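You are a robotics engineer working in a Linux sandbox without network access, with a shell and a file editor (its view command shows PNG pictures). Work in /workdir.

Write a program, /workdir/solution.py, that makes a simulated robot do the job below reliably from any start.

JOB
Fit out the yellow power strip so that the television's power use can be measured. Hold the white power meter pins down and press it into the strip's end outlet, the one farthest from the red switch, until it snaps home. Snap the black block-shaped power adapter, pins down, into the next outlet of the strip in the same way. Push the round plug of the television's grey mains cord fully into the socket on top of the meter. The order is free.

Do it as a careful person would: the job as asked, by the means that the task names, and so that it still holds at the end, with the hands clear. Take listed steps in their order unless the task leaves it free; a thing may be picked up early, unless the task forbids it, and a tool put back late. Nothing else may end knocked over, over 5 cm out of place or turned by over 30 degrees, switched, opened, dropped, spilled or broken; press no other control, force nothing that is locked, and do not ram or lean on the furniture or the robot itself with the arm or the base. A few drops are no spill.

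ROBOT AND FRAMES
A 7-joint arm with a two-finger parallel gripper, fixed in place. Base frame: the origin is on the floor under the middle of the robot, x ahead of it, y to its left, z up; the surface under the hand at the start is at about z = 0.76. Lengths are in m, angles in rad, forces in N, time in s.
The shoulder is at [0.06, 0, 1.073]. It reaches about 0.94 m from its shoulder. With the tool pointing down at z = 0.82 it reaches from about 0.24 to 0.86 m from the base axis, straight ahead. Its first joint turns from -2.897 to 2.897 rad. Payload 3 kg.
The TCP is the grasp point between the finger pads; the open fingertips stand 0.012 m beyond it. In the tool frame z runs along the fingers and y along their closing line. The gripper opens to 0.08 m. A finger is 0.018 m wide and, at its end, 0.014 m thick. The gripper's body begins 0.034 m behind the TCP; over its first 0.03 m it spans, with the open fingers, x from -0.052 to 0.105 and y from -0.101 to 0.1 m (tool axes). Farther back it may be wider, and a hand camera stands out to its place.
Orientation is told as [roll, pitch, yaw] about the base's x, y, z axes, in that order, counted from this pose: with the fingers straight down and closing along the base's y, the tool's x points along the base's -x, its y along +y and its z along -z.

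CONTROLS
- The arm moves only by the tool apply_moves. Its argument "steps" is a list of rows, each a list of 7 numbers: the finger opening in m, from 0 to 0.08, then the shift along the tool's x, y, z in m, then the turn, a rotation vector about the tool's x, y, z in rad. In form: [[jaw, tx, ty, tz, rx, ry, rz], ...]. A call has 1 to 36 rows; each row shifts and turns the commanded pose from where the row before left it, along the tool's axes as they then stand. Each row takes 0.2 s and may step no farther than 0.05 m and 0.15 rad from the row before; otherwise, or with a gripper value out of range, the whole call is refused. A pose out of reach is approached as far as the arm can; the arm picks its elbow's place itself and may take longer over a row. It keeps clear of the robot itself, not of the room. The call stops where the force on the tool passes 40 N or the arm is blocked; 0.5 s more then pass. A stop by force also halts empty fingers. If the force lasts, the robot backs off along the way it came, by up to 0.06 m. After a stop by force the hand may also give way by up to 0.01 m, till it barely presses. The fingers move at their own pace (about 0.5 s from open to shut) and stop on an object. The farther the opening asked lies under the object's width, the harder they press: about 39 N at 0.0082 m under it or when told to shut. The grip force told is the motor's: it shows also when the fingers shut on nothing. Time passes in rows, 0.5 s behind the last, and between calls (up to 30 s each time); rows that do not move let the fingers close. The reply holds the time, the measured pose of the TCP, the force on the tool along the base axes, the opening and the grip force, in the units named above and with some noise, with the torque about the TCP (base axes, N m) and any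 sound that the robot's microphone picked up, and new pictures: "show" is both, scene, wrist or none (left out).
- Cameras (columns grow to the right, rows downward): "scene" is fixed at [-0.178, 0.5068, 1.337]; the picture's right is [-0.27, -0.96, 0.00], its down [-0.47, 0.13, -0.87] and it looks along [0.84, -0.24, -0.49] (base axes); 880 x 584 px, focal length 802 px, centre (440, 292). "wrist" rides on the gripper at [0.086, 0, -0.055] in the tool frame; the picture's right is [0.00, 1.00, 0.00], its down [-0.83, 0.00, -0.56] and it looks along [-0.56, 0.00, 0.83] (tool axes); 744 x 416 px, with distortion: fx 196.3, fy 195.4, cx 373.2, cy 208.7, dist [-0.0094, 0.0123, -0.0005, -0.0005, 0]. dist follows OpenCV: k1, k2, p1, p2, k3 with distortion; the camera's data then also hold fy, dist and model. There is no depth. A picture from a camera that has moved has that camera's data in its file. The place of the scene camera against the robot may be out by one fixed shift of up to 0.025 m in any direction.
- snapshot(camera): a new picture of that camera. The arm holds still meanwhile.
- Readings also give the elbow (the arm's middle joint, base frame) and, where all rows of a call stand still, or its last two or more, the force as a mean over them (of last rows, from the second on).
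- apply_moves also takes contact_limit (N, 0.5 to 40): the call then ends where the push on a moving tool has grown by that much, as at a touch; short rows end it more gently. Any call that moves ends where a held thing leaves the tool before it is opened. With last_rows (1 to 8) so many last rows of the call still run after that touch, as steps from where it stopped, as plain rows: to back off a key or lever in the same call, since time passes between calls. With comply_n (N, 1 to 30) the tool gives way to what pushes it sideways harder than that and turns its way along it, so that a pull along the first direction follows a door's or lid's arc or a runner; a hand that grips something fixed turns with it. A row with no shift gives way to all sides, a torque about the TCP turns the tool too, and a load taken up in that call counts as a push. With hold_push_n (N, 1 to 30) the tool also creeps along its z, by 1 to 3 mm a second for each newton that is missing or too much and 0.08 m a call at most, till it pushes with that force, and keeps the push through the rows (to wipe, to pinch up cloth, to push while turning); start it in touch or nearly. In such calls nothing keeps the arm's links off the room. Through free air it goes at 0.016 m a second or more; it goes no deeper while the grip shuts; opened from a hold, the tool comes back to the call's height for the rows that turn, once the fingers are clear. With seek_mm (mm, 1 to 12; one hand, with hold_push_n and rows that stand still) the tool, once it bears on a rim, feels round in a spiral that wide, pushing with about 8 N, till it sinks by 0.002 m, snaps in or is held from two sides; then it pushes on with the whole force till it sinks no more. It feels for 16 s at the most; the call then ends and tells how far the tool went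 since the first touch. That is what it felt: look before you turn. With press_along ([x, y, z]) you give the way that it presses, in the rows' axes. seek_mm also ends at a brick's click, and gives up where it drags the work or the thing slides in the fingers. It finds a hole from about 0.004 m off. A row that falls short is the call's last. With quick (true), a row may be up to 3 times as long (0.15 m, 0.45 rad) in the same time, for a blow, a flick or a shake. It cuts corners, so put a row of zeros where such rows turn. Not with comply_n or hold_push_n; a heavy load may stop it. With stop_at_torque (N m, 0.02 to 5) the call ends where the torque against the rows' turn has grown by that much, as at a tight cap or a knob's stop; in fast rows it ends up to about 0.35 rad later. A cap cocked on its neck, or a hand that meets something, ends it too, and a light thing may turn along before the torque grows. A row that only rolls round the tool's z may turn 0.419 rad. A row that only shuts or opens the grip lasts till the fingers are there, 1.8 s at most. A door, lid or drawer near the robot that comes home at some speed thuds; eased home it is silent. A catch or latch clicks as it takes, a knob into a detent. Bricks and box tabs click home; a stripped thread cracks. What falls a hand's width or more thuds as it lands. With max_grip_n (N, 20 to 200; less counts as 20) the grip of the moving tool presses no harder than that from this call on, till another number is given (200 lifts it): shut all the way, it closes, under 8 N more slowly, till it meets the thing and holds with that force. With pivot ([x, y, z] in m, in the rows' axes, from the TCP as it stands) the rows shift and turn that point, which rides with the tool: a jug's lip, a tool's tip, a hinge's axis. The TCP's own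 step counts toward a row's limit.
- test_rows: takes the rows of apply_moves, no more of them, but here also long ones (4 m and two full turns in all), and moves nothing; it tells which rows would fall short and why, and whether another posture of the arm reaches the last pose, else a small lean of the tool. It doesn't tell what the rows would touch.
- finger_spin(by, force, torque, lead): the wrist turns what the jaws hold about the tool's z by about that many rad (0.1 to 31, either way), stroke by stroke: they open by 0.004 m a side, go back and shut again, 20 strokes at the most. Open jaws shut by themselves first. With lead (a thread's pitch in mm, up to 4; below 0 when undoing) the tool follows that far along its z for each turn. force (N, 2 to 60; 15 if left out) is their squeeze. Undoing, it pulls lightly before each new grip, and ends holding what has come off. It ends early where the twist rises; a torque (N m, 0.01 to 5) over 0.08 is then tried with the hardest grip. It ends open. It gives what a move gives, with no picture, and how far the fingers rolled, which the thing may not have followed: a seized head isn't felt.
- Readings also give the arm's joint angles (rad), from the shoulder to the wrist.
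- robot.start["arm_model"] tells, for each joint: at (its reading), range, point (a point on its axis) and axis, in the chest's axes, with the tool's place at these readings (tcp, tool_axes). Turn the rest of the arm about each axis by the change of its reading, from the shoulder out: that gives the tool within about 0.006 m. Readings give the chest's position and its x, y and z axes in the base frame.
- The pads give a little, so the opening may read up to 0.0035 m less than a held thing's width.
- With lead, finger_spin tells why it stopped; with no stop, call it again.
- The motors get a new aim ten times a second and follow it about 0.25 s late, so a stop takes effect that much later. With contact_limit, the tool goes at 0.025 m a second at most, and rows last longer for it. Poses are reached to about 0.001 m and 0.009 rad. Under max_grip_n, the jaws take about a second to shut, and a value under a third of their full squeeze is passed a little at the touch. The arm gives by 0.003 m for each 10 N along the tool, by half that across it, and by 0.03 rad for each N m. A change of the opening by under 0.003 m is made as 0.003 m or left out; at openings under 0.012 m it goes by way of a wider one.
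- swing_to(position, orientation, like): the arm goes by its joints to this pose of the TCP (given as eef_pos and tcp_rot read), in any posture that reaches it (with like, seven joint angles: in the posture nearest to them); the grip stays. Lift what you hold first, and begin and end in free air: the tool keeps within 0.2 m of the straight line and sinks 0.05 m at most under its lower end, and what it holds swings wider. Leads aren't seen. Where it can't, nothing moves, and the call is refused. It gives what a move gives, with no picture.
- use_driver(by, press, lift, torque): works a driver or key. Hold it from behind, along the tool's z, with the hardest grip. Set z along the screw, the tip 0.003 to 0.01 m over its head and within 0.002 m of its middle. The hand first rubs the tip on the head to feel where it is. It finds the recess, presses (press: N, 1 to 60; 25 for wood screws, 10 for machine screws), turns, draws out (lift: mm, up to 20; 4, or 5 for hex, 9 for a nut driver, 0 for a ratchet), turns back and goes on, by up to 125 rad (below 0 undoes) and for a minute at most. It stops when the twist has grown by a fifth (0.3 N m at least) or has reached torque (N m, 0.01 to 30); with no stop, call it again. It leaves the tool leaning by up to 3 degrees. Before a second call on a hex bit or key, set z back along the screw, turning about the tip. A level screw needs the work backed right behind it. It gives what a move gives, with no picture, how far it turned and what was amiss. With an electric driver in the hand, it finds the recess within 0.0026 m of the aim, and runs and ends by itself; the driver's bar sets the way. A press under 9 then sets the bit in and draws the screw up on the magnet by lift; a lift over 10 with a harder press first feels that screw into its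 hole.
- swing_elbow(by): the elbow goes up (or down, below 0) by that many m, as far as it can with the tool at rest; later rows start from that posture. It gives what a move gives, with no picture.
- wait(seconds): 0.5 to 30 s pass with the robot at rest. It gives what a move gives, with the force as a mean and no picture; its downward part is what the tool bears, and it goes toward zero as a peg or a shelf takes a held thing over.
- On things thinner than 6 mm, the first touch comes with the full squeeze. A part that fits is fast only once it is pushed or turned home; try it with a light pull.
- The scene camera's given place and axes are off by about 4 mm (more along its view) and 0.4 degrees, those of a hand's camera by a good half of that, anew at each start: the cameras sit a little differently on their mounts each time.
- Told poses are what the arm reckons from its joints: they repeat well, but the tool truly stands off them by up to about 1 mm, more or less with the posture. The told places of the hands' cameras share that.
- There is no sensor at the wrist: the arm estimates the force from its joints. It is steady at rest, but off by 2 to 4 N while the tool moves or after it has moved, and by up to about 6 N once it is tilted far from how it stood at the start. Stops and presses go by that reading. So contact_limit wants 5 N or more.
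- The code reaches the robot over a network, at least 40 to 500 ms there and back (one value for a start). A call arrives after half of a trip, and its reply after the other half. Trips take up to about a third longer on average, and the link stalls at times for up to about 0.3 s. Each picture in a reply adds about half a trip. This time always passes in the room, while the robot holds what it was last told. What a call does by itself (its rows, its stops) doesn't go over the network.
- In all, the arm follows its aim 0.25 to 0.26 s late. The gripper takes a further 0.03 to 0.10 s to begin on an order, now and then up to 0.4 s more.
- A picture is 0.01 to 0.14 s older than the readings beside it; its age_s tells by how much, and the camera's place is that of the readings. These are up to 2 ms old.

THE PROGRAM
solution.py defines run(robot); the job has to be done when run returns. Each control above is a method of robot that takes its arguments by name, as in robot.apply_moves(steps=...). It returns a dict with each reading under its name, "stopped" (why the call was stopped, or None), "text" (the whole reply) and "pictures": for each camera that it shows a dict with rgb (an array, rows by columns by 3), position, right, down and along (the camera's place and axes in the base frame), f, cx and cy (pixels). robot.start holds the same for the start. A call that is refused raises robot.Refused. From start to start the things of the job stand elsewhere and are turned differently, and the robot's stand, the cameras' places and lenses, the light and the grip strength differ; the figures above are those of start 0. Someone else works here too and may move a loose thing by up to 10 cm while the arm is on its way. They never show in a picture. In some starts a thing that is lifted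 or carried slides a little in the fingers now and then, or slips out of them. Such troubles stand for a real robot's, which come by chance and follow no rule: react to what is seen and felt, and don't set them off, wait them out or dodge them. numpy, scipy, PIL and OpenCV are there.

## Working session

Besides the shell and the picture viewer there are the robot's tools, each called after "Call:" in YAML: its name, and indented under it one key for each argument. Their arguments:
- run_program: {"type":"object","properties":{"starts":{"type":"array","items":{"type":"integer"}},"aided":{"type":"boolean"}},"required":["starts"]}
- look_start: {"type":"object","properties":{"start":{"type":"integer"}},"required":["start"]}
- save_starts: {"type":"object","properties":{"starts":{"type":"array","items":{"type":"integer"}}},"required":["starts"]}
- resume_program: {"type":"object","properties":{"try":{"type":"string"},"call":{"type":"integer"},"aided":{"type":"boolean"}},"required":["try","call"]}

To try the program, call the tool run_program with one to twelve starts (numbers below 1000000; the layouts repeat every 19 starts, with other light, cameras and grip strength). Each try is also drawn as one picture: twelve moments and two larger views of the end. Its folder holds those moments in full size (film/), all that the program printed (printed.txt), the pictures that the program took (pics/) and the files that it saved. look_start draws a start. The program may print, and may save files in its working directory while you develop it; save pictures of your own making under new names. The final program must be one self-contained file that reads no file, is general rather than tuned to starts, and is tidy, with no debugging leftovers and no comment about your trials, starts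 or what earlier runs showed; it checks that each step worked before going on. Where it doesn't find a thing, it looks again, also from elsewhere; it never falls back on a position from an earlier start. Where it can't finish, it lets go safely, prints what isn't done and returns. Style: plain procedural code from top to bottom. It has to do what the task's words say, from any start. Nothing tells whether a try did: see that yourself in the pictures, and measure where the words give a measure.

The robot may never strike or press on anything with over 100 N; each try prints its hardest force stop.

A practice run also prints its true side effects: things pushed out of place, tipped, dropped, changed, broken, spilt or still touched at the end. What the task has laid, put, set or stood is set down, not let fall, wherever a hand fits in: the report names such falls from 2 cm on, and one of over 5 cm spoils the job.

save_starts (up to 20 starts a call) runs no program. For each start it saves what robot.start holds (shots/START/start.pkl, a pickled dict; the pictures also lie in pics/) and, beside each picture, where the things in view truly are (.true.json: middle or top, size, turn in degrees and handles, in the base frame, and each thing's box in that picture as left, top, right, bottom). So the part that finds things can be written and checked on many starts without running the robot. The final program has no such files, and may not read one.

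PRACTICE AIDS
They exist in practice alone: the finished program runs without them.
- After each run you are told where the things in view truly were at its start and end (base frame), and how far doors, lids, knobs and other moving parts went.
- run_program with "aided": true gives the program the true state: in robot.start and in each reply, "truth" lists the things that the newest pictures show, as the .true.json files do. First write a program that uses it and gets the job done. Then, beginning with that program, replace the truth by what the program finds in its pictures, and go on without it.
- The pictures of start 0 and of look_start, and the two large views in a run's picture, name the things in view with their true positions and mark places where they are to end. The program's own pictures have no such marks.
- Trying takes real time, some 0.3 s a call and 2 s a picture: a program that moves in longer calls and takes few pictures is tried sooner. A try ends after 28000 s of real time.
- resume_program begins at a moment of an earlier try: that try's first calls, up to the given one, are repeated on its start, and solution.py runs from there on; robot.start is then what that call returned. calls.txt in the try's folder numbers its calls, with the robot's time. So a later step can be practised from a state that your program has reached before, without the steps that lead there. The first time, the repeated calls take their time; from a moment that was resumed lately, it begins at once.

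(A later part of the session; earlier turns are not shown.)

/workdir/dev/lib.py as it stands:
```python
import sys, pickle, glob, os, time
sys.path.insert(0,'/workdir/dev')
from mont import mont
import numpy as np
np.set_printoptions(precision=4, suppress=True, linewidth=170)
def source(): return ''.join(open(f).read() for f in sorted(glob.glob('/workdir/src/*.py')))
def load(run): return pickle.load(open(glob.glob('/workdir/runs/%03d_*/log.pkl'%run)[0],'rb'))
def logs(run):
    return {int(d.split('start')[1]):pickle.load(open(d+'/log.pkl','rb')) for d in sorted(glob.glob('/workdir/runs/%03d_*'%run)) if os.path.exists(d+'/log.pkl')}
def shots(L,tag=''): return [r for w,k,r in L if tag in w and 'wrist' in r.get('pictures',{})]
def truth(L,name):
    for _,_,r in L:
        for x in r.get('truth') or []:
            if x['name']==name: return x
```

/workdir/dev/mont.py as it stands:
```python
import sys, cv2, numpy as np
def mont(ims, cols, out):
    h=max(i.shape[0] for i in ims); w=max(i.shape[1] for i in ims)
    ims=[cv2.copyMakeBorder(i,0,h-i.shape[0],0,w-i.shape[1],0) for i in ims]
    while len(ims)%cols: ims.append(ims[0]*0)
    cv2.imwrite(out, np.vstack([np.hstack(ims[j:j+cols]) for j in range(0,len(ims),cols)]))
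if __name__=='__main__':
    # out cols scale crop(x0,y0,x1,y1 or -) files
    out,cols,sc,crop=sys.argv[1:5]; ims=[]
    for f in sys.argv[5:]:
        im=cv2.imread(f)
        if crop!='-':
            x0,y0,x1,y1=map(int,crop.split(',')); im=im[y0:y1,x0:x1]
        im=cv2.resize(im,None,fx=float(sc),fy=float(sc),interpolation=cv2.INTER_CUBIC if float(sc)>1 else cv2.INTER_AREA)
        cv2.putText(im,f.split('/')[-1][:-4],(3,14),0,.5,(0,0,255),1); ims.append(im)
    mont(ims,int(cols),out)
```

```bash
cd /workdir; ls runs; cat dev/build.sh dev/logger.py dev/ed.py dev/q.sh dev/pr.sh dev/replay.py dev/t21.py dev/t26.py dev/wr.py
```

```text
002_start0
003_start0
004_start0
005_start0
007_start2
008_start2
009_start2
010_start2
011_start2
012_start0
012_start1
012_start3
013_start0
013_start1
013_start10
013_start17
013_start3
013_start5
014_start2
015_start2
016_start0
016_start1
016_start2
017_start0
017_start1
017_start2
018_start0
018_start1
018_start2
018_start3
019_start1
019_start2
020_start2
021_start2
021_start3
021_start4
021_start5
022_start2
023_start6
023_start7
024_start6
024_start8
025_start10
025_start13
025_start16
025_start17
025_start4
025_start9
#!/bin/bash
cd /workdir; cat src/*.py $1 dev/logger.py > solution.py; python3 -c "exec(open('solution.py').read())"

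# ---- development harness
import pickle as _pickle, time as _time, traceback as _tb
class _Log:
    def __init__(s, robot):
        s.r=robot; s.start=robot.start; s.Refused=robot.Refused; s.log=[('start',{},robot.start)]
    def __getattr__(s,name):
        f=getattr(s.r,name)
        def call(**kw):
            r=f(**kw); who='<'.join(x.name for x in _tb.extract_stack()[-2:-8:-1] if x.name not in('send','rest','run','_run','<module>','<lambda>'))
            s.log.append((who,kw,r))
            if 'eef_pos' in r:
                opts={k:v for k,v in kw.items() if k not in('steps','position','orientation','like','press_along')}
                _calls.write('%d %s %s n%d | t%.0f p%s r%s F%s op%s q%s %s %s\n'%(len(s.log)-1,who,opts,len(kw.get('steps',[])),r['time_s'],r['eef_pos'],np.round(np.degrees(r['tcp_rot']),1),r['force'],r['opening'],np.round(r['joint angles'],2),r['stopped'] or '',r.get('heard','')))
                _calls.flush()
            return r
        return call
def _truth(name):
    for _,_,r in state.robot.log[::-1]:
        for x in r.get('truth') or []:
            if x['name']==name: return x
import builtins as _b
def print(*a):
    _calls.write('   ## '+' '.join(map(str,a))+'\n'); _calls.flush()
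def _spy(name):
    f=globals()[name]
    def g(*a,**k):
        r=f(*a,**k); t=_truth('television plug'); l=state.load
        if t and (name=='find_twist' or l and l.thing is PLUG):
            p=r if name=='find_twist' else hand()@l.held
            print('  truth plug: dyaw %.0f tilt %s/%.0f d'%(wrap(heading(p[:3,0])-t['yaw']),t.get('tilt'),tilt_of(p)),np.round((place(p,[0,0,.017])-t['centre'])*1e3))
        return r
    globals()[name]=g
_spy('find_twist'); _spy('measure_held')
_mh=measure_held
def measure_held(view):
    w,k,r=state.robot.log[-1]; l=state.load
    state.robot.log[-1]=('held '+w,dict(k,before=l.held.copy(),mount=state.mount.copy(),thing=l.thing.name,width=l.way.width),r)
    return _mh(view)
_run=run
def run(robot):
    global _calls
    np.set_printoptions(precision=4,suppress=True,linewidth=170)
    _calls=open('moves.txt','w'); L=_Log(robot)
    try: _run(L)
    except Exception:
        print(_tb.format_exc()); _b.print('CRASH',_tb.format_exc()[-300:])
    finally: _pickle.dump(L.log,open('log.pkl','wb'))
_is=inspect_strip
def inspect_strip(pose):
    p=_is(pose); old=state.places.get(STRIP.name)
    if p is None or old is None or gap(p,old)[0]>0.003: print('STRIP',p is not None and (np.round(p[:2,3],3),round(heading(p[:3,0]),1)))
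    return p
def sub(p,*pairs):
    p='/workdir/src/'+p; s=open(p).read()
    for a,b in pairs:
        if isinstance(a,tuple):
            i=s.index(a[0]); j=s.index(a[1],i) if a[1] else len(s); s=s[:i]+b+s[j:]
        else:
            assert a in s,a; s=s.replace(a,b)
    open(p,'w').write(s)
#!/bin/bash
# the notable printed lines of a run
/workdir/dev/pr.sh $1 "${2:-*}" 'signs\|side view\|depth\|transport \[\|unmoved\|afresh: dropped\|held [01].[0-9]* .-\?[01]\.[0-9]* -\?[01]\.[0-9]* -\?[012]\.[0-9]* -\?[012]\.[0-9]* -\?[0123]\.\|is plugged\|seated .* 0.[789]\|press 32 snap\|touch \|socket . .-\?0\.[0-9]* -\?0\.\|it sank and\|take adapter yaw 45\|take power meter yaw 12[789]\|STRIP' | awk '/truth plug/{ if (p ~ /twist|stand/ || p ~ /^held/) print; p=""; next} {print; p=$0}' | cut -c1-150
#!/bin/bash
# printed lines of a run, compact
for d in /workdir/runs/$1_start${2:-*}; do echo "=== $(basename $d)"; grep -h '##\|left the tool\|stopped in.*passed' $d/moves.txt | sed 's/   ## //; s/  */ /g; s/\[ /[/g; s/^\([0-9]* [a-z_<]*\).*\(stopped.\{40\}\).*/\1 \2/' | grep -v "${3:-^$}" | cut -c1-200; done
from lib import *
import cv2
class Stop(BaseException): pass
class Fake:
    class Refused(Exception): pass
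    def __init__(s,L): s.L=L; s.i=0; s.start=L[0][2]
    def _n(s,**k):
        s.i+=1
        if s.i>=len(s.L): raise Stop
        return s.L[s.i][2]
    apply_moves=swing_to=_n
def replay(run,start,hook,upto,patch=''):
    """replay with the run's own solution; stop on entering function hook after call index upto; gives globals and args"""
    d=glob.glob('/workdir/runs/%03d_start%d'%(run,start))[0]; src=open(d+"/solution.py").read().split("# ---- development harness")[0]
    G={'print':lambda *a:None}; exec(src,G); G.setdefault("set_printoptions",None); F=Fake(pickle.load(open(d+'/log.pkl','rb'))); f=G[hook]; box=[]
    def g(*a,**k):
        if F.i>=upto: box.append(a); raise Stop
        return f(*a,**k)
    G[hook]=g
    try: G['run'](F)
    except Stop: pass
    G[hook]=f; G['print']=print
    return G,box[0] if box else None,F
from replay import *
def cur(G):
    H={}; exec(source(),H); H['state'].__dict__.update(G['state'].__dict__); H['state'].home=[H[{'adapter':'ADAPTER','power meter':'METER'}[t.name]] for t in G['state'].home]
    return H
if __name__=='__main__':
  for upto in (0,118,145):
    src=open('/workdir/runs/020_start2/solution.py').read()
    G,a,F=replay(20,2,'turn_over',upto)
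    if not a: continue
    H=cur(G); globals().update(H)
    def tk(*a): raise Stop
    H['take']=tk; t=time.time()
    print(F.i,'axes',np.round(a[1][:3,:3].T,2).tolist())
    print([(round(tilt_of(a[1]@w.tool@DOWN)),round(c)) for w,c in usable_grips(METER,a[1],turning_grips(METER))])
    try: H['turn_over'](METER,a[1],a[2])
    except Stop: pass
    print(time.time()-t)
from lib import *
# when did the named things move
run,st=int(sys.argv[1]),int(sys.argv[2]); L=pickle.load(open('/workdir/runs/%03d_start%d/log.pkl'%(run,st),'rb')); last={}
for i,(w,k,r) in enumerate(L):
    for x in r.get('truth') or []:
        n=x['name']
        if any(s in n for s in sys.argv[3:]):
            c=np.array(x['centre'])
            if n not in last or np.linalg.norm(c-last[n])>0.006: print(i,w[:40],n,c,x.get('yaw'),x.get('tilt')); last[n]=c
# wr.py run start cols scale idx... : wrist pictures by log index
from lib import *
import cv2
L=logs(int(sys.argv[1]))[int(sys.argv[2])]; ims=[]
for i in sys.argv[5:]:
    i=int(i)
    while 'wrist' not in L[i][2].get('pictures',{}): i+=1
    im=cv2.resize(L[i][2]['pictures']['wrist']['rgb'][...,::-1],None,fx=float(sys.argv[4]),fy=float(sys.argv[4]),interpolation=cv2.INTER_AREA); cv2.putText(im,str(i),(3,14),0,.5,(0,0,255)); ims.append(im)
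mont(ims,int(sys.argv[3]),'/workdir/v/'+os.environ.get('O','a')+'.png')
```

```bash
cd /workdir; ls runs/025*; for s in 10 16; do echo == $s; cat runs/025*start$s/printed.txt | cut -c1-200; done
```

```text
runs/025_start10:
calls.txt
film
film.png
log.pkl
moves.txt
pics
printed.txt
solution.py

runs/025_start13:
calls.txt
film
film.png
log.pkl
moves.txt
pics
printed.txt
solution.py

runs/025_start16:
calls.txt
film
film.png
log.pkl
moves.txt
pics
printed.txt
solution.py

runs/025_start17:
calls.txt
film
film.png
log.pkl
moves.txt
pics
printed.txt
solution.py

runs/025_start4:
calls.txt
film
film.png
log.pkl
moves.txt
pics
printed.txt
solution.py

runs/025_start9:
calls.txt
film
film.png
log.pkl
moves.txt
pics
printed.txt
solution.py
== 10
CRASH  in advance
    turn_over(thing, pose, socket)
    ~~~~~~~~~^^^^^^^^^^^^^^^^^^^^^
  File "solution.py", line 1048, in turn_over
    for steps_left, axis, angles in thing.stages:
                                    ^^^^^^^^^^^^
AttributeError: 'types.SimpleNamespace' object has no attribute 'stages'

== 16
CRASH  in advance
    turn_over(thing, pose, socket)
    ~~~~~~~~~^^^^^^^^^^^^^^^^^^^^^
  File "solution.py", line 1048, in turn_over
    for steps_left, axis, angles in thing.stages:
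                                    ^^^^^^^^^^^^
AttributeError: 'types.SimpleNamespace' object has no attribute 'stages'
```

```bash
cd /workdir; dev/pr.sh 025 10 'side view\|signs' | cut -c1-160; cd dev; python3 t26.py 25 10 plug meter strip | grep -v phono | cut -c1-140
```

```text
=== 025_start10
STRIP (array([0.564, 0.465]), np.float64(-32.9))
inspect adapter 0.86 [0.343 0.471 0.799] 0 -0.0
depth [-60. -112.1 -19.8 0.2 -0.3 -11.9]
take adapter yaw 45.0 lean 0 theta 0 crowd 0
unmoved 0.98 [0. -0. 1. -17. 4. -3.]
unmoved 1.0 [-0. -0. 1. 7. 4. -0.]
transport [0, 11, 15, 15, 15, 28, 32]
held 0.97 [0.1 0.6 0.2 0.2 -0.3 -0.4]
transport [32, 29, 32, 44]
held 0.98 [0.1 -0.1 0.3 0.2 -0.7 -0.3]
transport [44, 46, 47, 47]
held 0.9 [-0.3 0.1 -0.2 -0. -0.2 0.1]
transport [47, 47, 47, 47]
held 0.92 [0.2 0. 0.1 -0. 0.4 -0.1]
transport [46, 47, 47]
held 0.93 [-0.2 0.1 0.1 0. -0.4 -0.1]
socket 0 [-0.2 0.1 0. 0. 0. -0. ]
held 0.95 [-0.2 -0.1 -0. -0.1 0.3 -0.1]
touch 16.4
seek [1.6 -2.1 5.8 1.1 0.8 -0.8] it sank and bears again, or is held from t
press 32 snap 0.9 [-1.0, -2.0, 0.8]
seated adapter 0.82
depth [-2.8 -0.6 1.4 1.9 6.7 0.2]
inspect power meter 0.98 [0.376 0.325 0.793] 165 -0.002
depth [-45.2 -230. -17.2 -2.3 -14.7 -16.8]
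take power meter yaw 130.0 lean 15 theta 0 crowd 5
unmoved 0.99 [1. 0. 0. -0. -2. 1.]
unmoved 0.96 [0. -0. 0. 1. 15. 1.]
transport [-1, 18, 21, 21, 15, 17, 19, 22, 24, 14, 14, 14]
held 0.97 [0.2 -0.3 0.5 -0. 0.9 0.3]
transport [17, 12, 14, 14, 79, 81]
held 0.97 [-0.3 0.2 0. -0.1 -0. -0. ]
transport [17, 12, 14, 14, 79, 81]
held 0.94 [0.3 0.1 -0.4 -0.1 0. -0.1]
transport [80, 86, 81, 81]
held 0.91 [-0. -0.3 0.4 0.1 0.3 -0. ]
transport [82, 82, 82, 82]
held 0.96 [-0. 0.1 0.2 -0. -0.2 0. ]
transport [82, 84, 76, 69]
held 0.97 [-0.4 -0.1 -0.1 -0. -0. -0. ]
transport [69, 54, 54, 54]
held 0.94 [0.1 0.2 0.3 -0. -0. -0. ]
transport [55, 54, 47]
held 0.97 [0. -0. -0.2 0. -0.1 0. ]
socket 2 [-0.7 10. 0. 0. 0. 2.4]
held 0.97 [-0.1 0.2 0.2 0. 0.1 -0.1]
touch 17.0
seek [1.8 -0.1 2.6 -0.1 0.6 -0.2] it sank and bears again, or is held from t
press 32 snap 1.5 [-3.5, -3.3, 2.6]
seated power meter 0.92
depth [1.9 -0.6 0.3 -1.4 0.1 -0.2]
inspect television plug 0.82 [0.512 0.374 0.777] 107 -0.001
depth [-2.9 -122.8 -60. -67.5 93. 59.3]
twist 0.49 6.0 5.89 yaw 123
Starting afresh: the plug's pins cannot be made out.
inspect television plug 0.4 [0.451 0.52 0.834] 69 0.053
inspect television plug 0.82 [0.497 0.391 0.777] 107 -0.001
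depth [-25.6 -115.7 -59.9 -60.9 94.7 48.1]
twist 0.7 6.49 5.59 yaw 109
 truth plug: dyaw -1 tilt 107/107 d [-1. 1. 1.]
Traceback (most recent call last):
0 start television plug [0.474 0.344 0.793] -153.0 0
0 start meter outlet [0.396 0.302 0.82 ] -50.0 14
0 start meter mode key [0.369 0.364 0.804] None None
0 start meter reset key [0.384 0.346 0.81 ] None None
0 start power meter [0.378 0.323 0.782] -50.0 14
3 travel<look<calibrate<inspect_strip<insp gamepad plug [0.72  0.486 0.791] -91.0 90
82 travel<look<look_round<inspect<find<adva light pen plug [0.696 0.132 0.767] 45.0 90
100 transport<approach<insert<advance<plug_i television plug [0.511 0.385 0.774] 112.0 107
100 transport<approach<insert<advance<plug_i meter outlet [0.481 0.382 0.837] -41.0 8
100 transport<approach<insert<advance<plug_i power meter [0.456 0.403 0.803] -41.0 8
100 transport<approach<insert<advance<plug_i meter reset key [0.461 0.425 0.832] None None
100 transport<approach<insert<advance<plug_i meter mode key [0.444 0.44  0.829] None None
104 transport<approach<insert<advance<plug_i television plug [0.517 0.379 0.774] 125.0 107
104 transport<approach<insert<advance<plug_i meter outlet [0.512 0.411 0.9  ] -38.0 5
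104 transport<approach<insert<advance<plug_i power meter [0.485 0.431 0.868] -38.0 5
104 transport<approach<insert<advance<plug_i meter reset key [0.491 0.453 0.897] None None
104 transport<approach<insert<advance<plug_i meter mode key [0.472 0.467 0.895] None None
106 transport<approach<insert<advance<plug_i meter outlet [0.527 0.426 0.901] -37.0 4
106 transport<approach<insert<advance<plug_i power meter [0.499 0.446 0.869] -37.0 4
106 transport<approach<insert<advance<plug_i meter reset key [0.504 0.467 0.898] None None
106 transport<approach<insert<advance<plug_i meter mode key [0.485 0.482 0.897] None None
108 transport<approach<insert<advance<plug_i meter outlet [0.54  0.438 0.9  ] -35.0 3
108 transport<approach<insert<advance<plug_i power meter [0.511 0.458 0.87 ] -35.0 3
108 transport<approach<insert<advance<plug_i meter reset key [0.516 0.479 0.899] None None
108 transport<approach<insert<advance<plug_i meter mode key [0.497 0.493 0.898] None None
110 transport<approach<insert<advance<plug_i meter outlet [0.551 0.447 0.887] -35.0 2
110 transport<approach<insert<advance<plug_i power meter [0.521 0.467 0.857] -35.0 2
110 transport<approach<insert<advance<plug_i meter reset key [0.526 0.488 0.887] None None
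110 transport<approach<insert<advance<plug_i meter mode key [0.507 0.502 0.886] None None
112 transport<approach<insert<advance<plug_i meter outlet [0.56  0.458 0.873] -34.0 1
112 transport<approach<insert<advance<plug_i power meter [0.53  0.478 0.843] -34.0 1
112 transport<approach<insert<advance<plug_i meter reset key [0.535 0.498 0.873] None None
112 transport<approach<insert<advance<plug_i meter mode key [0.515 0.512 0.872] None None
114 transport<approach<insert<advance<plug_i meter outlet [0.566 0.462 0.864] -33.0 1
114 transport<approach<insert<advance<plug_i power meter [0.535 0.481 0.835] -33.0 1
114 transport<approach<insert<advance<plug_i meter reset key [0.54  0.502 0.865] None None
114 transport<approach<insert<advance<plug_i meter mode key [0.52  0.515 0.864] None None
118 move<carry<insert<advance<plug_in meter outlet [0.57  0.471 0.863] -31.0 0
118 move<carry<insert<advance<plug_in power meter [0.539 0.489 0.833] -31.0 0
118 move<carry<insert<advance<plug_in meter reset key [0.543 0.509 0.864] None None
118 move<carry<insert<advance<plug_in meter mode key [0.522 0.522 0.863] None None
119 move<carry<feel_in<insert<advance meter reset key [0.543 0.511 0.858] None None
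120 move<carry<feel_in<insert<advance meter outlet [0.57  0.471 0.857] -31.0 0
120 move<carry<feel_in<insert<advance power meter [0.539 0.49  0.827] -31.0 0
120 move<carry<feel_in<insert<advance meter mode key [0.523 0.522 0.857] None None
122 feel_in<insert<advance<plug_in meter outlet [0.572 0.47  0.84 ] -31.0 0
122 feel_in<insert<advance<plug_in power meter [0.541 0.489 0.81 ] -31.0 0
122 feel_in<insert<advance<plug_in meter reset key [0.545 0.509 0.841] None None
122 feel_in<insert<advance<plug_in meter mode key [0.525 0.521 0.841] None None
168 move<look_low<find_twist<g<advance television plug [0.527 0.403 0.802] 164.0 65
169 move<travel<look_low<find_twist<g television plug [0.517 0.404 0.882] -175.0 63
170 travel<look_low<find_twist<g<advance<plu television plug [0.511 0.388 0.774] 124.0 107
172 move<look_low<find_twist<g<advance television plug [0.502 0.396 0.774] 112.0 107
```

View /workdir/runs/025_start10/film.png

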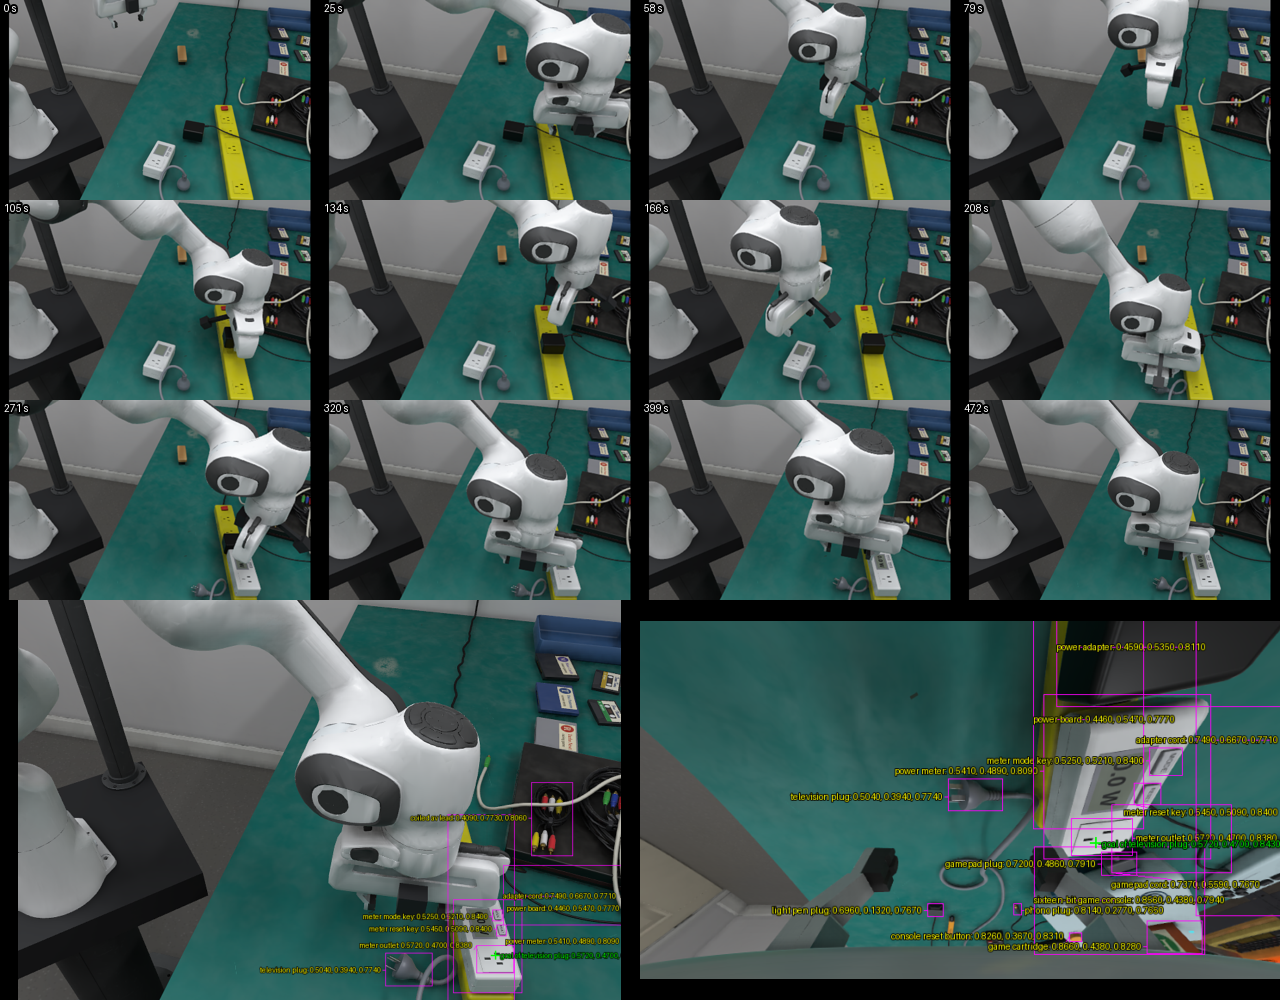

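```bash
cd /workdir; dev/pr.sh 025 16 'signs\|held 0.9' | cut -c1-130 | tail -52; sed -n '/^16[0-9] \|^17[0-2] /p' runs/025_start10/moves.txt | cut -c1-170; grep -h 'left the tool' -B0 runs/02*/moves.txt | grep -o 'op0\.[0-9]*' | wc -l; cd dev; python3 wr.py 25 10 3 0.6 82 85 88 96 100 104 150 160 167
```

```text
touch 13.0
seek [4.5 -7.3 12.8 0.3 0.1 0.6] it sank and bears again, or is held from t
held 0.67 [-0.4 -0.3 0.4 -0.1 0. -0.1]
touch 13.1
seek [5.4 -6.8 12.9 -0.2 -0.3 0.4] 
held 0.71 [0.1 0. -0.4 0.1 0. -0.1]
touch 13.2
seek [-2.1 -1.9 12.5 0.9 -0.1 -1.4] 
Starting afresh: the pins of the power meter do not find the slots.
transport [45, 48, 78, 78]
transport [78, 80, 80, 85]
held 0.76 [0.1 -0.1 -0. 0.1 -0. -0.1]
transport [85, 86, 86, 86]
held 0.75 [0.3 0.1 0.1 0. -0.1 0.1]
transport [86, 86, 82, 77, 16, 16, 16, 16]
held 0.66 [-0.1 0. 5.2 0.2 9.6 -0.3]
transport [21, 13, 13, 13, 13, 13, 13, 13, 19, 21, 18]
inspect power meter 1.0 [0.413 0.297 0.792] 15 -0.003
depth [-50.4 -230.9 -17.3 -4.3 -14.4 -28.5]
take power meter yaw 118.0 lean 3 theta 18 crowd 5
unmoved 0.98 [0. 0. -0. 9. 6. 1.]
unmoved 0.91 [-0. 0. -0. 12. 16. -1.]
transport [-2, 18, 21, 21, 16, 15, 14, 14, 14, 14, 14, 14]
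transport [15, 12, 15, 78, 82]
held 0.87 [-0.2 -0.3 -0.3 -0.1 0.3 -0.1]
transport [82, 86, 81, 81]
held 0.87 [0.1 0. 0.1 -0.2 -0.1 0.2]
transport [81, 82, 82, 82]
held 0.79 [-0. 0.4 0.1 0.1 0.1 -0.1]
transport [82, 84, 84, 76]
held 0.85 [1.6 0.1 -4.7 0.1 -9.4 -0.2]
transport [72, 72, 63, 55]
transport [54, 54, 47]
socket 0 [-0.1 0. 0. 0. 0. 0.6]
held 0.81 [-0.1 0.2 -0.3 0. 0. 0.1]
touch 13.0
seek [3.9 -6.1 12.9 0.5 -0.1 0.1] it sank and bears again, or is held from t
held 0.77 [0.2 -0.2 0.6 0.1 0.2 -0.1]
touch 13.8
seek [2.6 -2.3 -0.3 -0. -1.4 -0.1] it sank and bears again, or is held from t
press 32 snap -4.2 [-4.9, 2.8, -0.6]
seated power meter 0.94
depth [2.5 -2.1 0.6 -0.2 -0.4 -0.1]
inspect television plug 0.78 [0.583 0.377 0.78 ] 56 -0.002
depth [19.6 -49.6 -64.6 -79. -13.2 149.2]
side view 7.7 80 15 0
side view 4.8 120 0 6
side view 3.6 160 0 7
side view 2.3 40 30 2
twist 0.7 7.9 6.02 yaw 178
 truth plug: dyaw 2 tilt 55/57 d [-0. 1. 0.]
Traceback (most recent call last):
160 move<look_low<find_twist<g<advance {} n3 | t332 p[0.5119, 0.3275, 0.8097] r[ -0.1 -29.8  99.8] F[0.5, -0.7, -0.2] op0.0799 q[ 0.49  0.47  0.09  2.2   1.07  0.5  -2.14
161 look<look_low<find_twist<g {'show': 'wrist'} n1 | t333 p[0.5117, 0.3275, 0.8101] r[ -0.1 -29.7  99.8] F[0.6, -0.9, -0.2] op0.0799 q[ 0.49  0.47  0.09  2.2   1.07  0.5
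162 move<look_low<find_twist<g<advance {} n2 | t335 p[0.513, 0.3272, 0.8809] r[  0.  -30.1 100. ] F[-1.0, 0.2, 0.2] op0.0799 q[ 0.51  0.3   0.05  2.25  0.94  0.59 -1.98] 
163 move<travel<look_low<find_twist<g {} n2 | t336 p[0.5125, 0.3268, 0.9605] r[  0.1 -30.  100. ] F[-1.9, -0.1, -0.4] op0.0799 q[ 0.51  0.13  0.03  2.26  0.79  0.71 -1.81
164 travel<look_low<find_twist<g<advance<plug_in {} n0 | t338 p[0.5207, 0.3547, 0.9608] r[ -0.2 -29.9 140. ] F[-0.6, -1.4, 2.1] op0.0799 q[ 0.46  0.33  0.06  1.93  0.52  
165 move<travel<look_low<find_twist<g {} n2 | t339 p[0.5207, 0.3535, 0.8804] r[  0.2 -30.3 139.9] F[-1.9, -0.2, 1.0] op0.0799 q[ 0.48  0.46  0.05  1.95  0.57  1.   -2.29]
166 move<look_low<find_twist<g<advance {} n3 | t340 p[0.5211, 0.3543, 0.8103] r[  0.3 -29.8 140. ] F[0.1, -0.7, 0.7] op0.0799 q[ 0.48  0.6   0.07  1.93  0.59  0.89 -2.34]
167 look<look_low<find_twist<g {'show': 'wrist'} n1 | t341 p[0.5209, 0.3541, 0.8105] r[  0.3 -29.8 139.9] F[-0.7, -0.7, 1.3] op0.0799 q[ 0.48  0.6   0.07  1.93  0.59  0.8
168 move<look_low<find_twist<g<advance {} n2 | t343 p[0.5212, 0.3534, 0.8808] r[ -0.3 -29.9 140.1] F[-0.8, -0.3, 0.7] op0.0799 q[ 0.46  0.46  0.08  1.96  0.56  0.99 -2.28
169 move<travel<look_low<find_twist<g {} n2 | t344 p[0.5206, 0.3535, 0.9607] r[ -0.2 -29.7 140.1] F[-0.5, 0.2, 0.2] op0.0799 q[ 0.45  0.33  0.08  1.93  0.52  1.13 -2.2 ] 
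170 travel<look_low<find_twist<g<advance<plug_in {} n0 | t351 p[0.4758, 0.4185, 0.9607] r[  0.1   0.1 -59.8] F[-0.4, -2.0, 0.2] op0.0799 q[ 0.79  0.25 -0.    2.04  0.    
171 move<travel<look_low<find_twist<g {} n2 | t352 p[0.4755, 0.419, 0.8908] r[ -0.3  -0.1 -60.3] F[-1.1, -0.9, 0.9] op0.0799 q[ 0.79  0.37 -0.    2.06  0.    0.71  1.84] 
172 move<look_low<find_twist<g<advance {} n3 | t353 p[0.4759, 0.4196, 0.8214] r[  0.3   0.2 -59.8] F[-2.3, 0.0, 3.2] op0.0799 q[0.79 0.51 0.   2.06 0.   0.56 1.83]  
4
```

View /workdir/v/a.png

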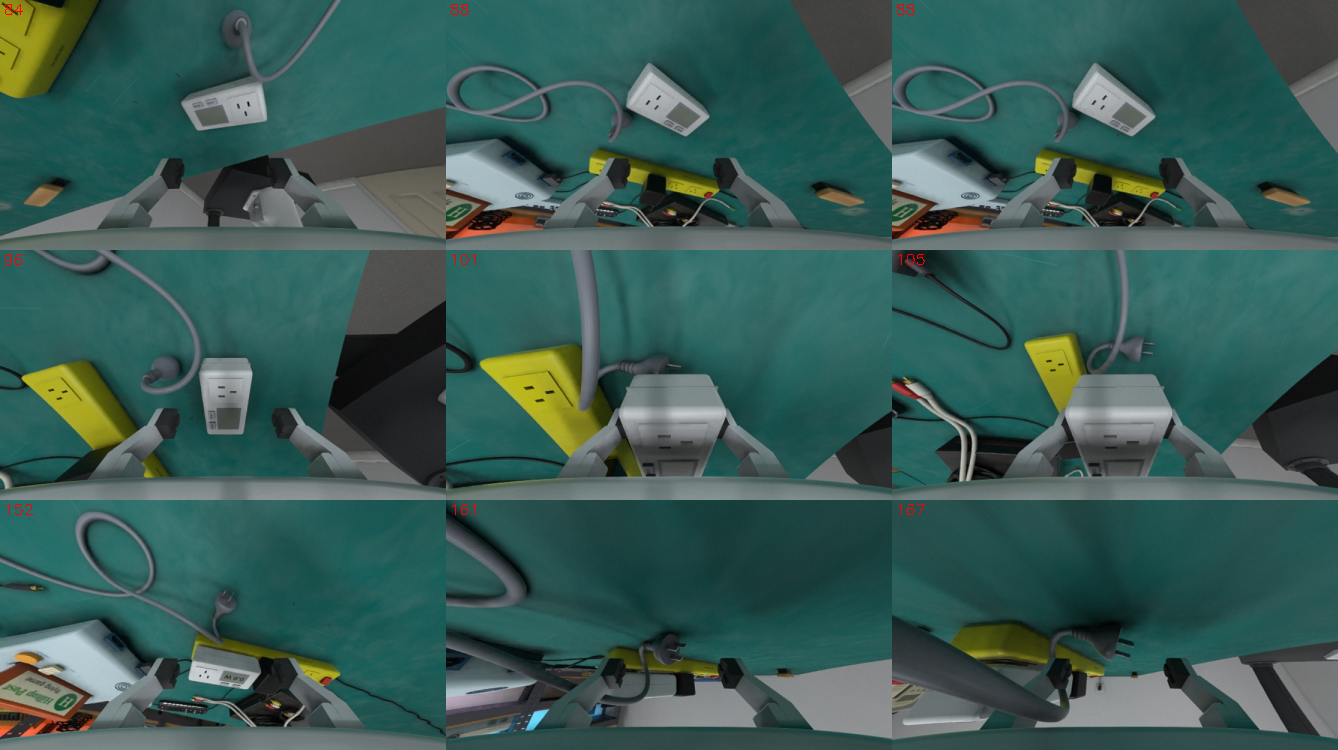

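```bash
cd /workdir; dev/pr.sh 025 16 'signs\|held 0.9' | cut -c1-130 | sed -n '14,48p'; grep -H 'left the tool' runs/0[12]*/moves.txt | cut -c1-90; cd dev; python3 t26.py 25 16 'television plug' 'power meter' | cut -c1-140 | head -12; python3 - <<'E'
from lib import *
import cv2
ims=[]
for s in range(19):
    d=pickle.load(open('/workdir/shots/%d/start.pkl'%s,'rb'))
    im=d['pictures']['scene']['rgb'][...,::-1]
    import json,glob
    t=json.load(open(glob.glob('/workdir/shots/%d/**/*scene*.true.json'%s,recursive=True)[0]))
    t=t if isinstance(t,list) else t.get('things',t)
    p=[x for x in t if x['name']=='television plug']
    b=[v for k,v in p[0].items() if 'box' in k][0] if p else (300,500,340,540)
    cx,cy=int((b[0]+b[2])/2),int((b[1]+b[3])/2)
    im=cv2.copyMakeBorder(im,200,200,200,200,0)[cy+200-130:cy+200+70,cx+200-130:cx+200+130].copy()
    cv2.putText(im,str(s),(3,14),0,.5,(0,0,255)); ims.append(im)
mont(ims,5,'/workdir/v/a.png')
E
```

```text
touch 16.0
seek [-0.6 -2.1 5.8 0.2 -0.3 -0.3] it sank and bears again, or is held from t
press 32 snap -0.2 [2.9, 1.6, -0.5]
seated adapter 0.81
depth [-0.2 -0.7 -0.1 0.3 -0.1 0. ]
inspect power meter 0.95 [0.416 0.295 0.792] 15 -0.003
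depth [-43.1 -223.6 -17.1 -2.7 -14.8 -16.1]
take power meter yaw 131.0 lean 15 theta 0 crowd 13
unmoved 0.89 [0. 1. 1. 11. -2. 2.]
Starting afresh: the hand met something on its way to the power meter.
inspect power meter 0.88 [0.438 0.305 0.795] 41 -0.002
depth [-42.2 -220.4 -17.9 -40.8 8.3 -22.4]
tip up 41 False
unmoved 0.96 [0. 0. -0. 1. -6. -1.]
inspect power meter 0.98 [0.412 0.298 0.792] 165 -0.003
depth [-50.8 -231.3 -17.3 -4.3 -14.4 -28.4]
take power meter yaw 118.0 lean 3 theta 18 crowd 49
unmoved 0.98 [0. 0. 0. 10. 7. 1.]
unmoved 0.92 [-0. 1. -0. 13. 18. -2.]
transport [-2, 18, 21, 21, 16, 15, 14, 14, 17, 19, 14, 14]
transport [11, 12, 15, 68, 78]
transport [77, 85, 85, 82]
held 0.88 [0.1 0.1 0.4 0.1 -0. -0.1]
transport [82, 81, 81, 81]
held 0.82 [-0.2 -0.1 0.1 0.2 -0.1 -0.1]
transport [82, 83, 83, 76]
held 0.63 [0.1 0.2 -1.1 0. -1.8 0.2]
transport [75, 76, 70, 53]
transport [50, 51, 50, 47]
held 0.88 [0.2 0.1 -0.2 0.1 0.1 0. ]
transport [48, 47, 47]
held 0.7 [0.1 -0. -0.1 0.1 0.1 -0.1]
socket 0 [-0.4 0.4 0. 0. 0. 0.5]
held 0.69 [-0.1 0.2 0.1 -0.1 -0. 0.1]
touch 13.0
runs/014_start2/moves.txt:40 move<carry<insert {} n28 | t70 p[0.4513, 0.507, 0.9246] r[ 0.
runs/015_start2/moves.txt:40 move<carry<insert {} n2 | t70 p[0.4501, 0.5073, 0.8577] r[ 0.
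runs/016_start0/moves.txt:92 move<put_down<plug_in {} n8 | t159 p[0.4369, 0.3539, 0.8791] 
runs/016_start1/moves.txt:45 move<carry<insert<plug_in {} n6 | t82 p[0.5199, 0.6125, 0.859
runs/017_start0/moves.txt:42 move<carry<transport<take_aim<insert {} n3 | t77 p[0.3799, 0.
runs/017_start0/moves.txt:299 move<carry<transport<take_aim<insert {} n4 | t582 p[0.426, 0
runs/017_start2/moves.txt:88 move<carry<transport<take_aim<insert {} n3 | t152 p[0.4972, 0
runs/017_start2/moves.txt:133 move<carry<transport<set_down<turn_over {} n6 | t235 p[0.493
runs/017_start2/moves.txt:173 move<carry<transport<set_down<turn_over {} n21 | t318 p[0.51
runs/017_start2/moves.txt:210 move<carry<transport<set_down<turn_over {} n4 | t384 p[0.698
runs/019_start2/moves.txt:186 transport<take_aim<insert<advance<plug_in {} n16 | t335 p[0.
runs/020_start2/moves.txt:139 transport<set_down<turn_over<advance<plug_in {} n9 | t413 p[
runs/021_start2/moves.txt:99 transport<approach<insert<advance<plug_in {} n12 | t166 p[0.6
runs/023_start7/moves.txt:305 transport<drop<advance<plug_in {} n31 | t576 p[0.5906, 0.486
runs/025_start17/moves.txt:45 transport<approach<insert<advance<plug_in {'contact_limit': 
0 start television plug [0.508 0.326 0.793] -162.0 0
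0 start power meter [0.417 0.293 0.782] -49.0 14
101 move<take<advance<plug_in power meter [0.434 0.302 0.788] -56.0 46
123 sweep<tip_up<advance<plug_in power meter [0.42  0.293 0.79 ] -59.0 14
124 move<sweep<tip_up<advance<plug_in power meter [0.413 0.295 0.782] -62.0 14
148 transport<approach<insert<advance<plug_i television plug [0.602 0.37  0.794] 142.0 9
148 transport<approach<insert<advance<plug_i power meter [0.491 0.372 0.797] -47.0 8
150 transport<approach<insert<advance<plug_i power meter [0.513 0.393 0.865] -43.0 6
152 transport<approach<insert<advance<plug_i power meter [0.527 0.406 0.87 ] -41.0 4
154 transport<approach<insert<advance<plug_i power meter [0.54  0.418 0.87 ] -39.0 3
156 transport<approach<insert<advance<plug_i power meter [0.552 0.43  0.864] -36.0 2
158 transport<approach<insert<advance<plug_i television plug [0.608 0.367 0.793] 145.0 4
```

View /workdir/v/a.png

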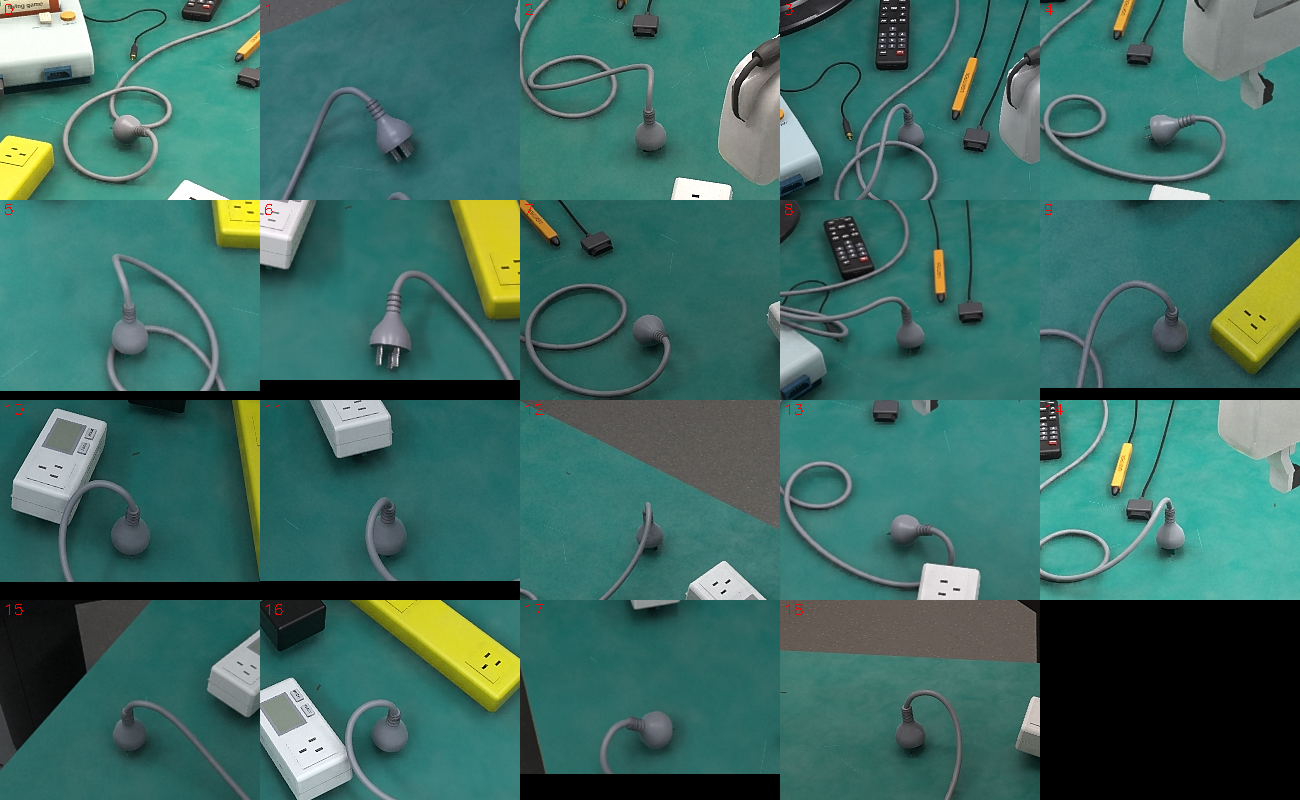

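```bash
cd /workdir; sed -n '/^10[01] /p' runs/025_start16/moves.txt | cut -c1-330; cd dev; python3 t26.py 25 16 'power meter' | cut -c1-140 | sed -n '10,24p'; python3 wr.py 25 16 3 0.6 87 90 93 100 143 145 149 164 168
```

```text
100 look<take<advance<plug_in {'show': 'wrist'} n1 | t168 p[0.4344, 0.2742, 0.8745] r[  0.6  15.1 130.9] F[0.3, 0.8, -0.8] op0.08 q[ 0.6   0.13  0.07  2.5  -0.51  0.58 -1.18]  
101 move<take<advance<plug_in {'contact_limit': 10} n2 | t170 p[0.4344, 0.2746, 0.8358] r[ -0.2  14.8 130.3] F[-0.4, -0.5, 1.9] op0.0797 q[ 0.67  0.23 -0.02  2.49 -0.58  0.48 -1.1 ] stopped in row 2: the force on the tool changed by as much as was asked; the commanded pose now lies on the row's line, as far along as the tool got
158 transport<approach<insert<advance<plug_i power meter [0.561 0.439 0.846] -35.0 1
160 transport<approach<insert<advance<plug_i power meter [0.567 0.444 0.846] -33.0 6
167 move<carry<feel_in<insert<advance power meter [0.571 0.448 0.838] -33.0 9
169 lower<feel_in<insert<advance<plug_in power meter [0.571 0.446 0.831] -33.0 10
170 feel_in<insert<advance<plug_in power meter [0.57  0.438 0.831] -32.0 10
172 move<carry<insert<advance<plug_in power meter [0.571 0.438 0.843] -32.0 10
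174 move<carry<insert<advance<plug_in power meter [0.57  0.447 0.844] -33.0 10
176 move<carry<feel_in<insert<advance power meter [0.57  0.447 0.838] -32.0 10
177 lower<feel_in<insert<advance<plug_in power meter [0.57  0.448 0.831] -32.0 10
178 feel_in<insert<advance<plug_in power meter [0.571 0.439 0.831] -32.0 9
180 move<carry<insert<advance<plug_in power meter [0.57  0.44  0.839] -32.0 9
183 move<carry<insert<advance<plug_in power meter [0.57  0.448 0.845] -33.0 9
184 move<carry<feel_in<insert<advance power meter [0.571 0.448 0.838] -33.0 10
186 lower<feel_in<insert<advance<plug_in power meter [0.57  0.448 0.831] -32.0 10
191 move<carry<insert<advance<plug_in power meter [0.565 0.445 0.839] -33.0 9
```

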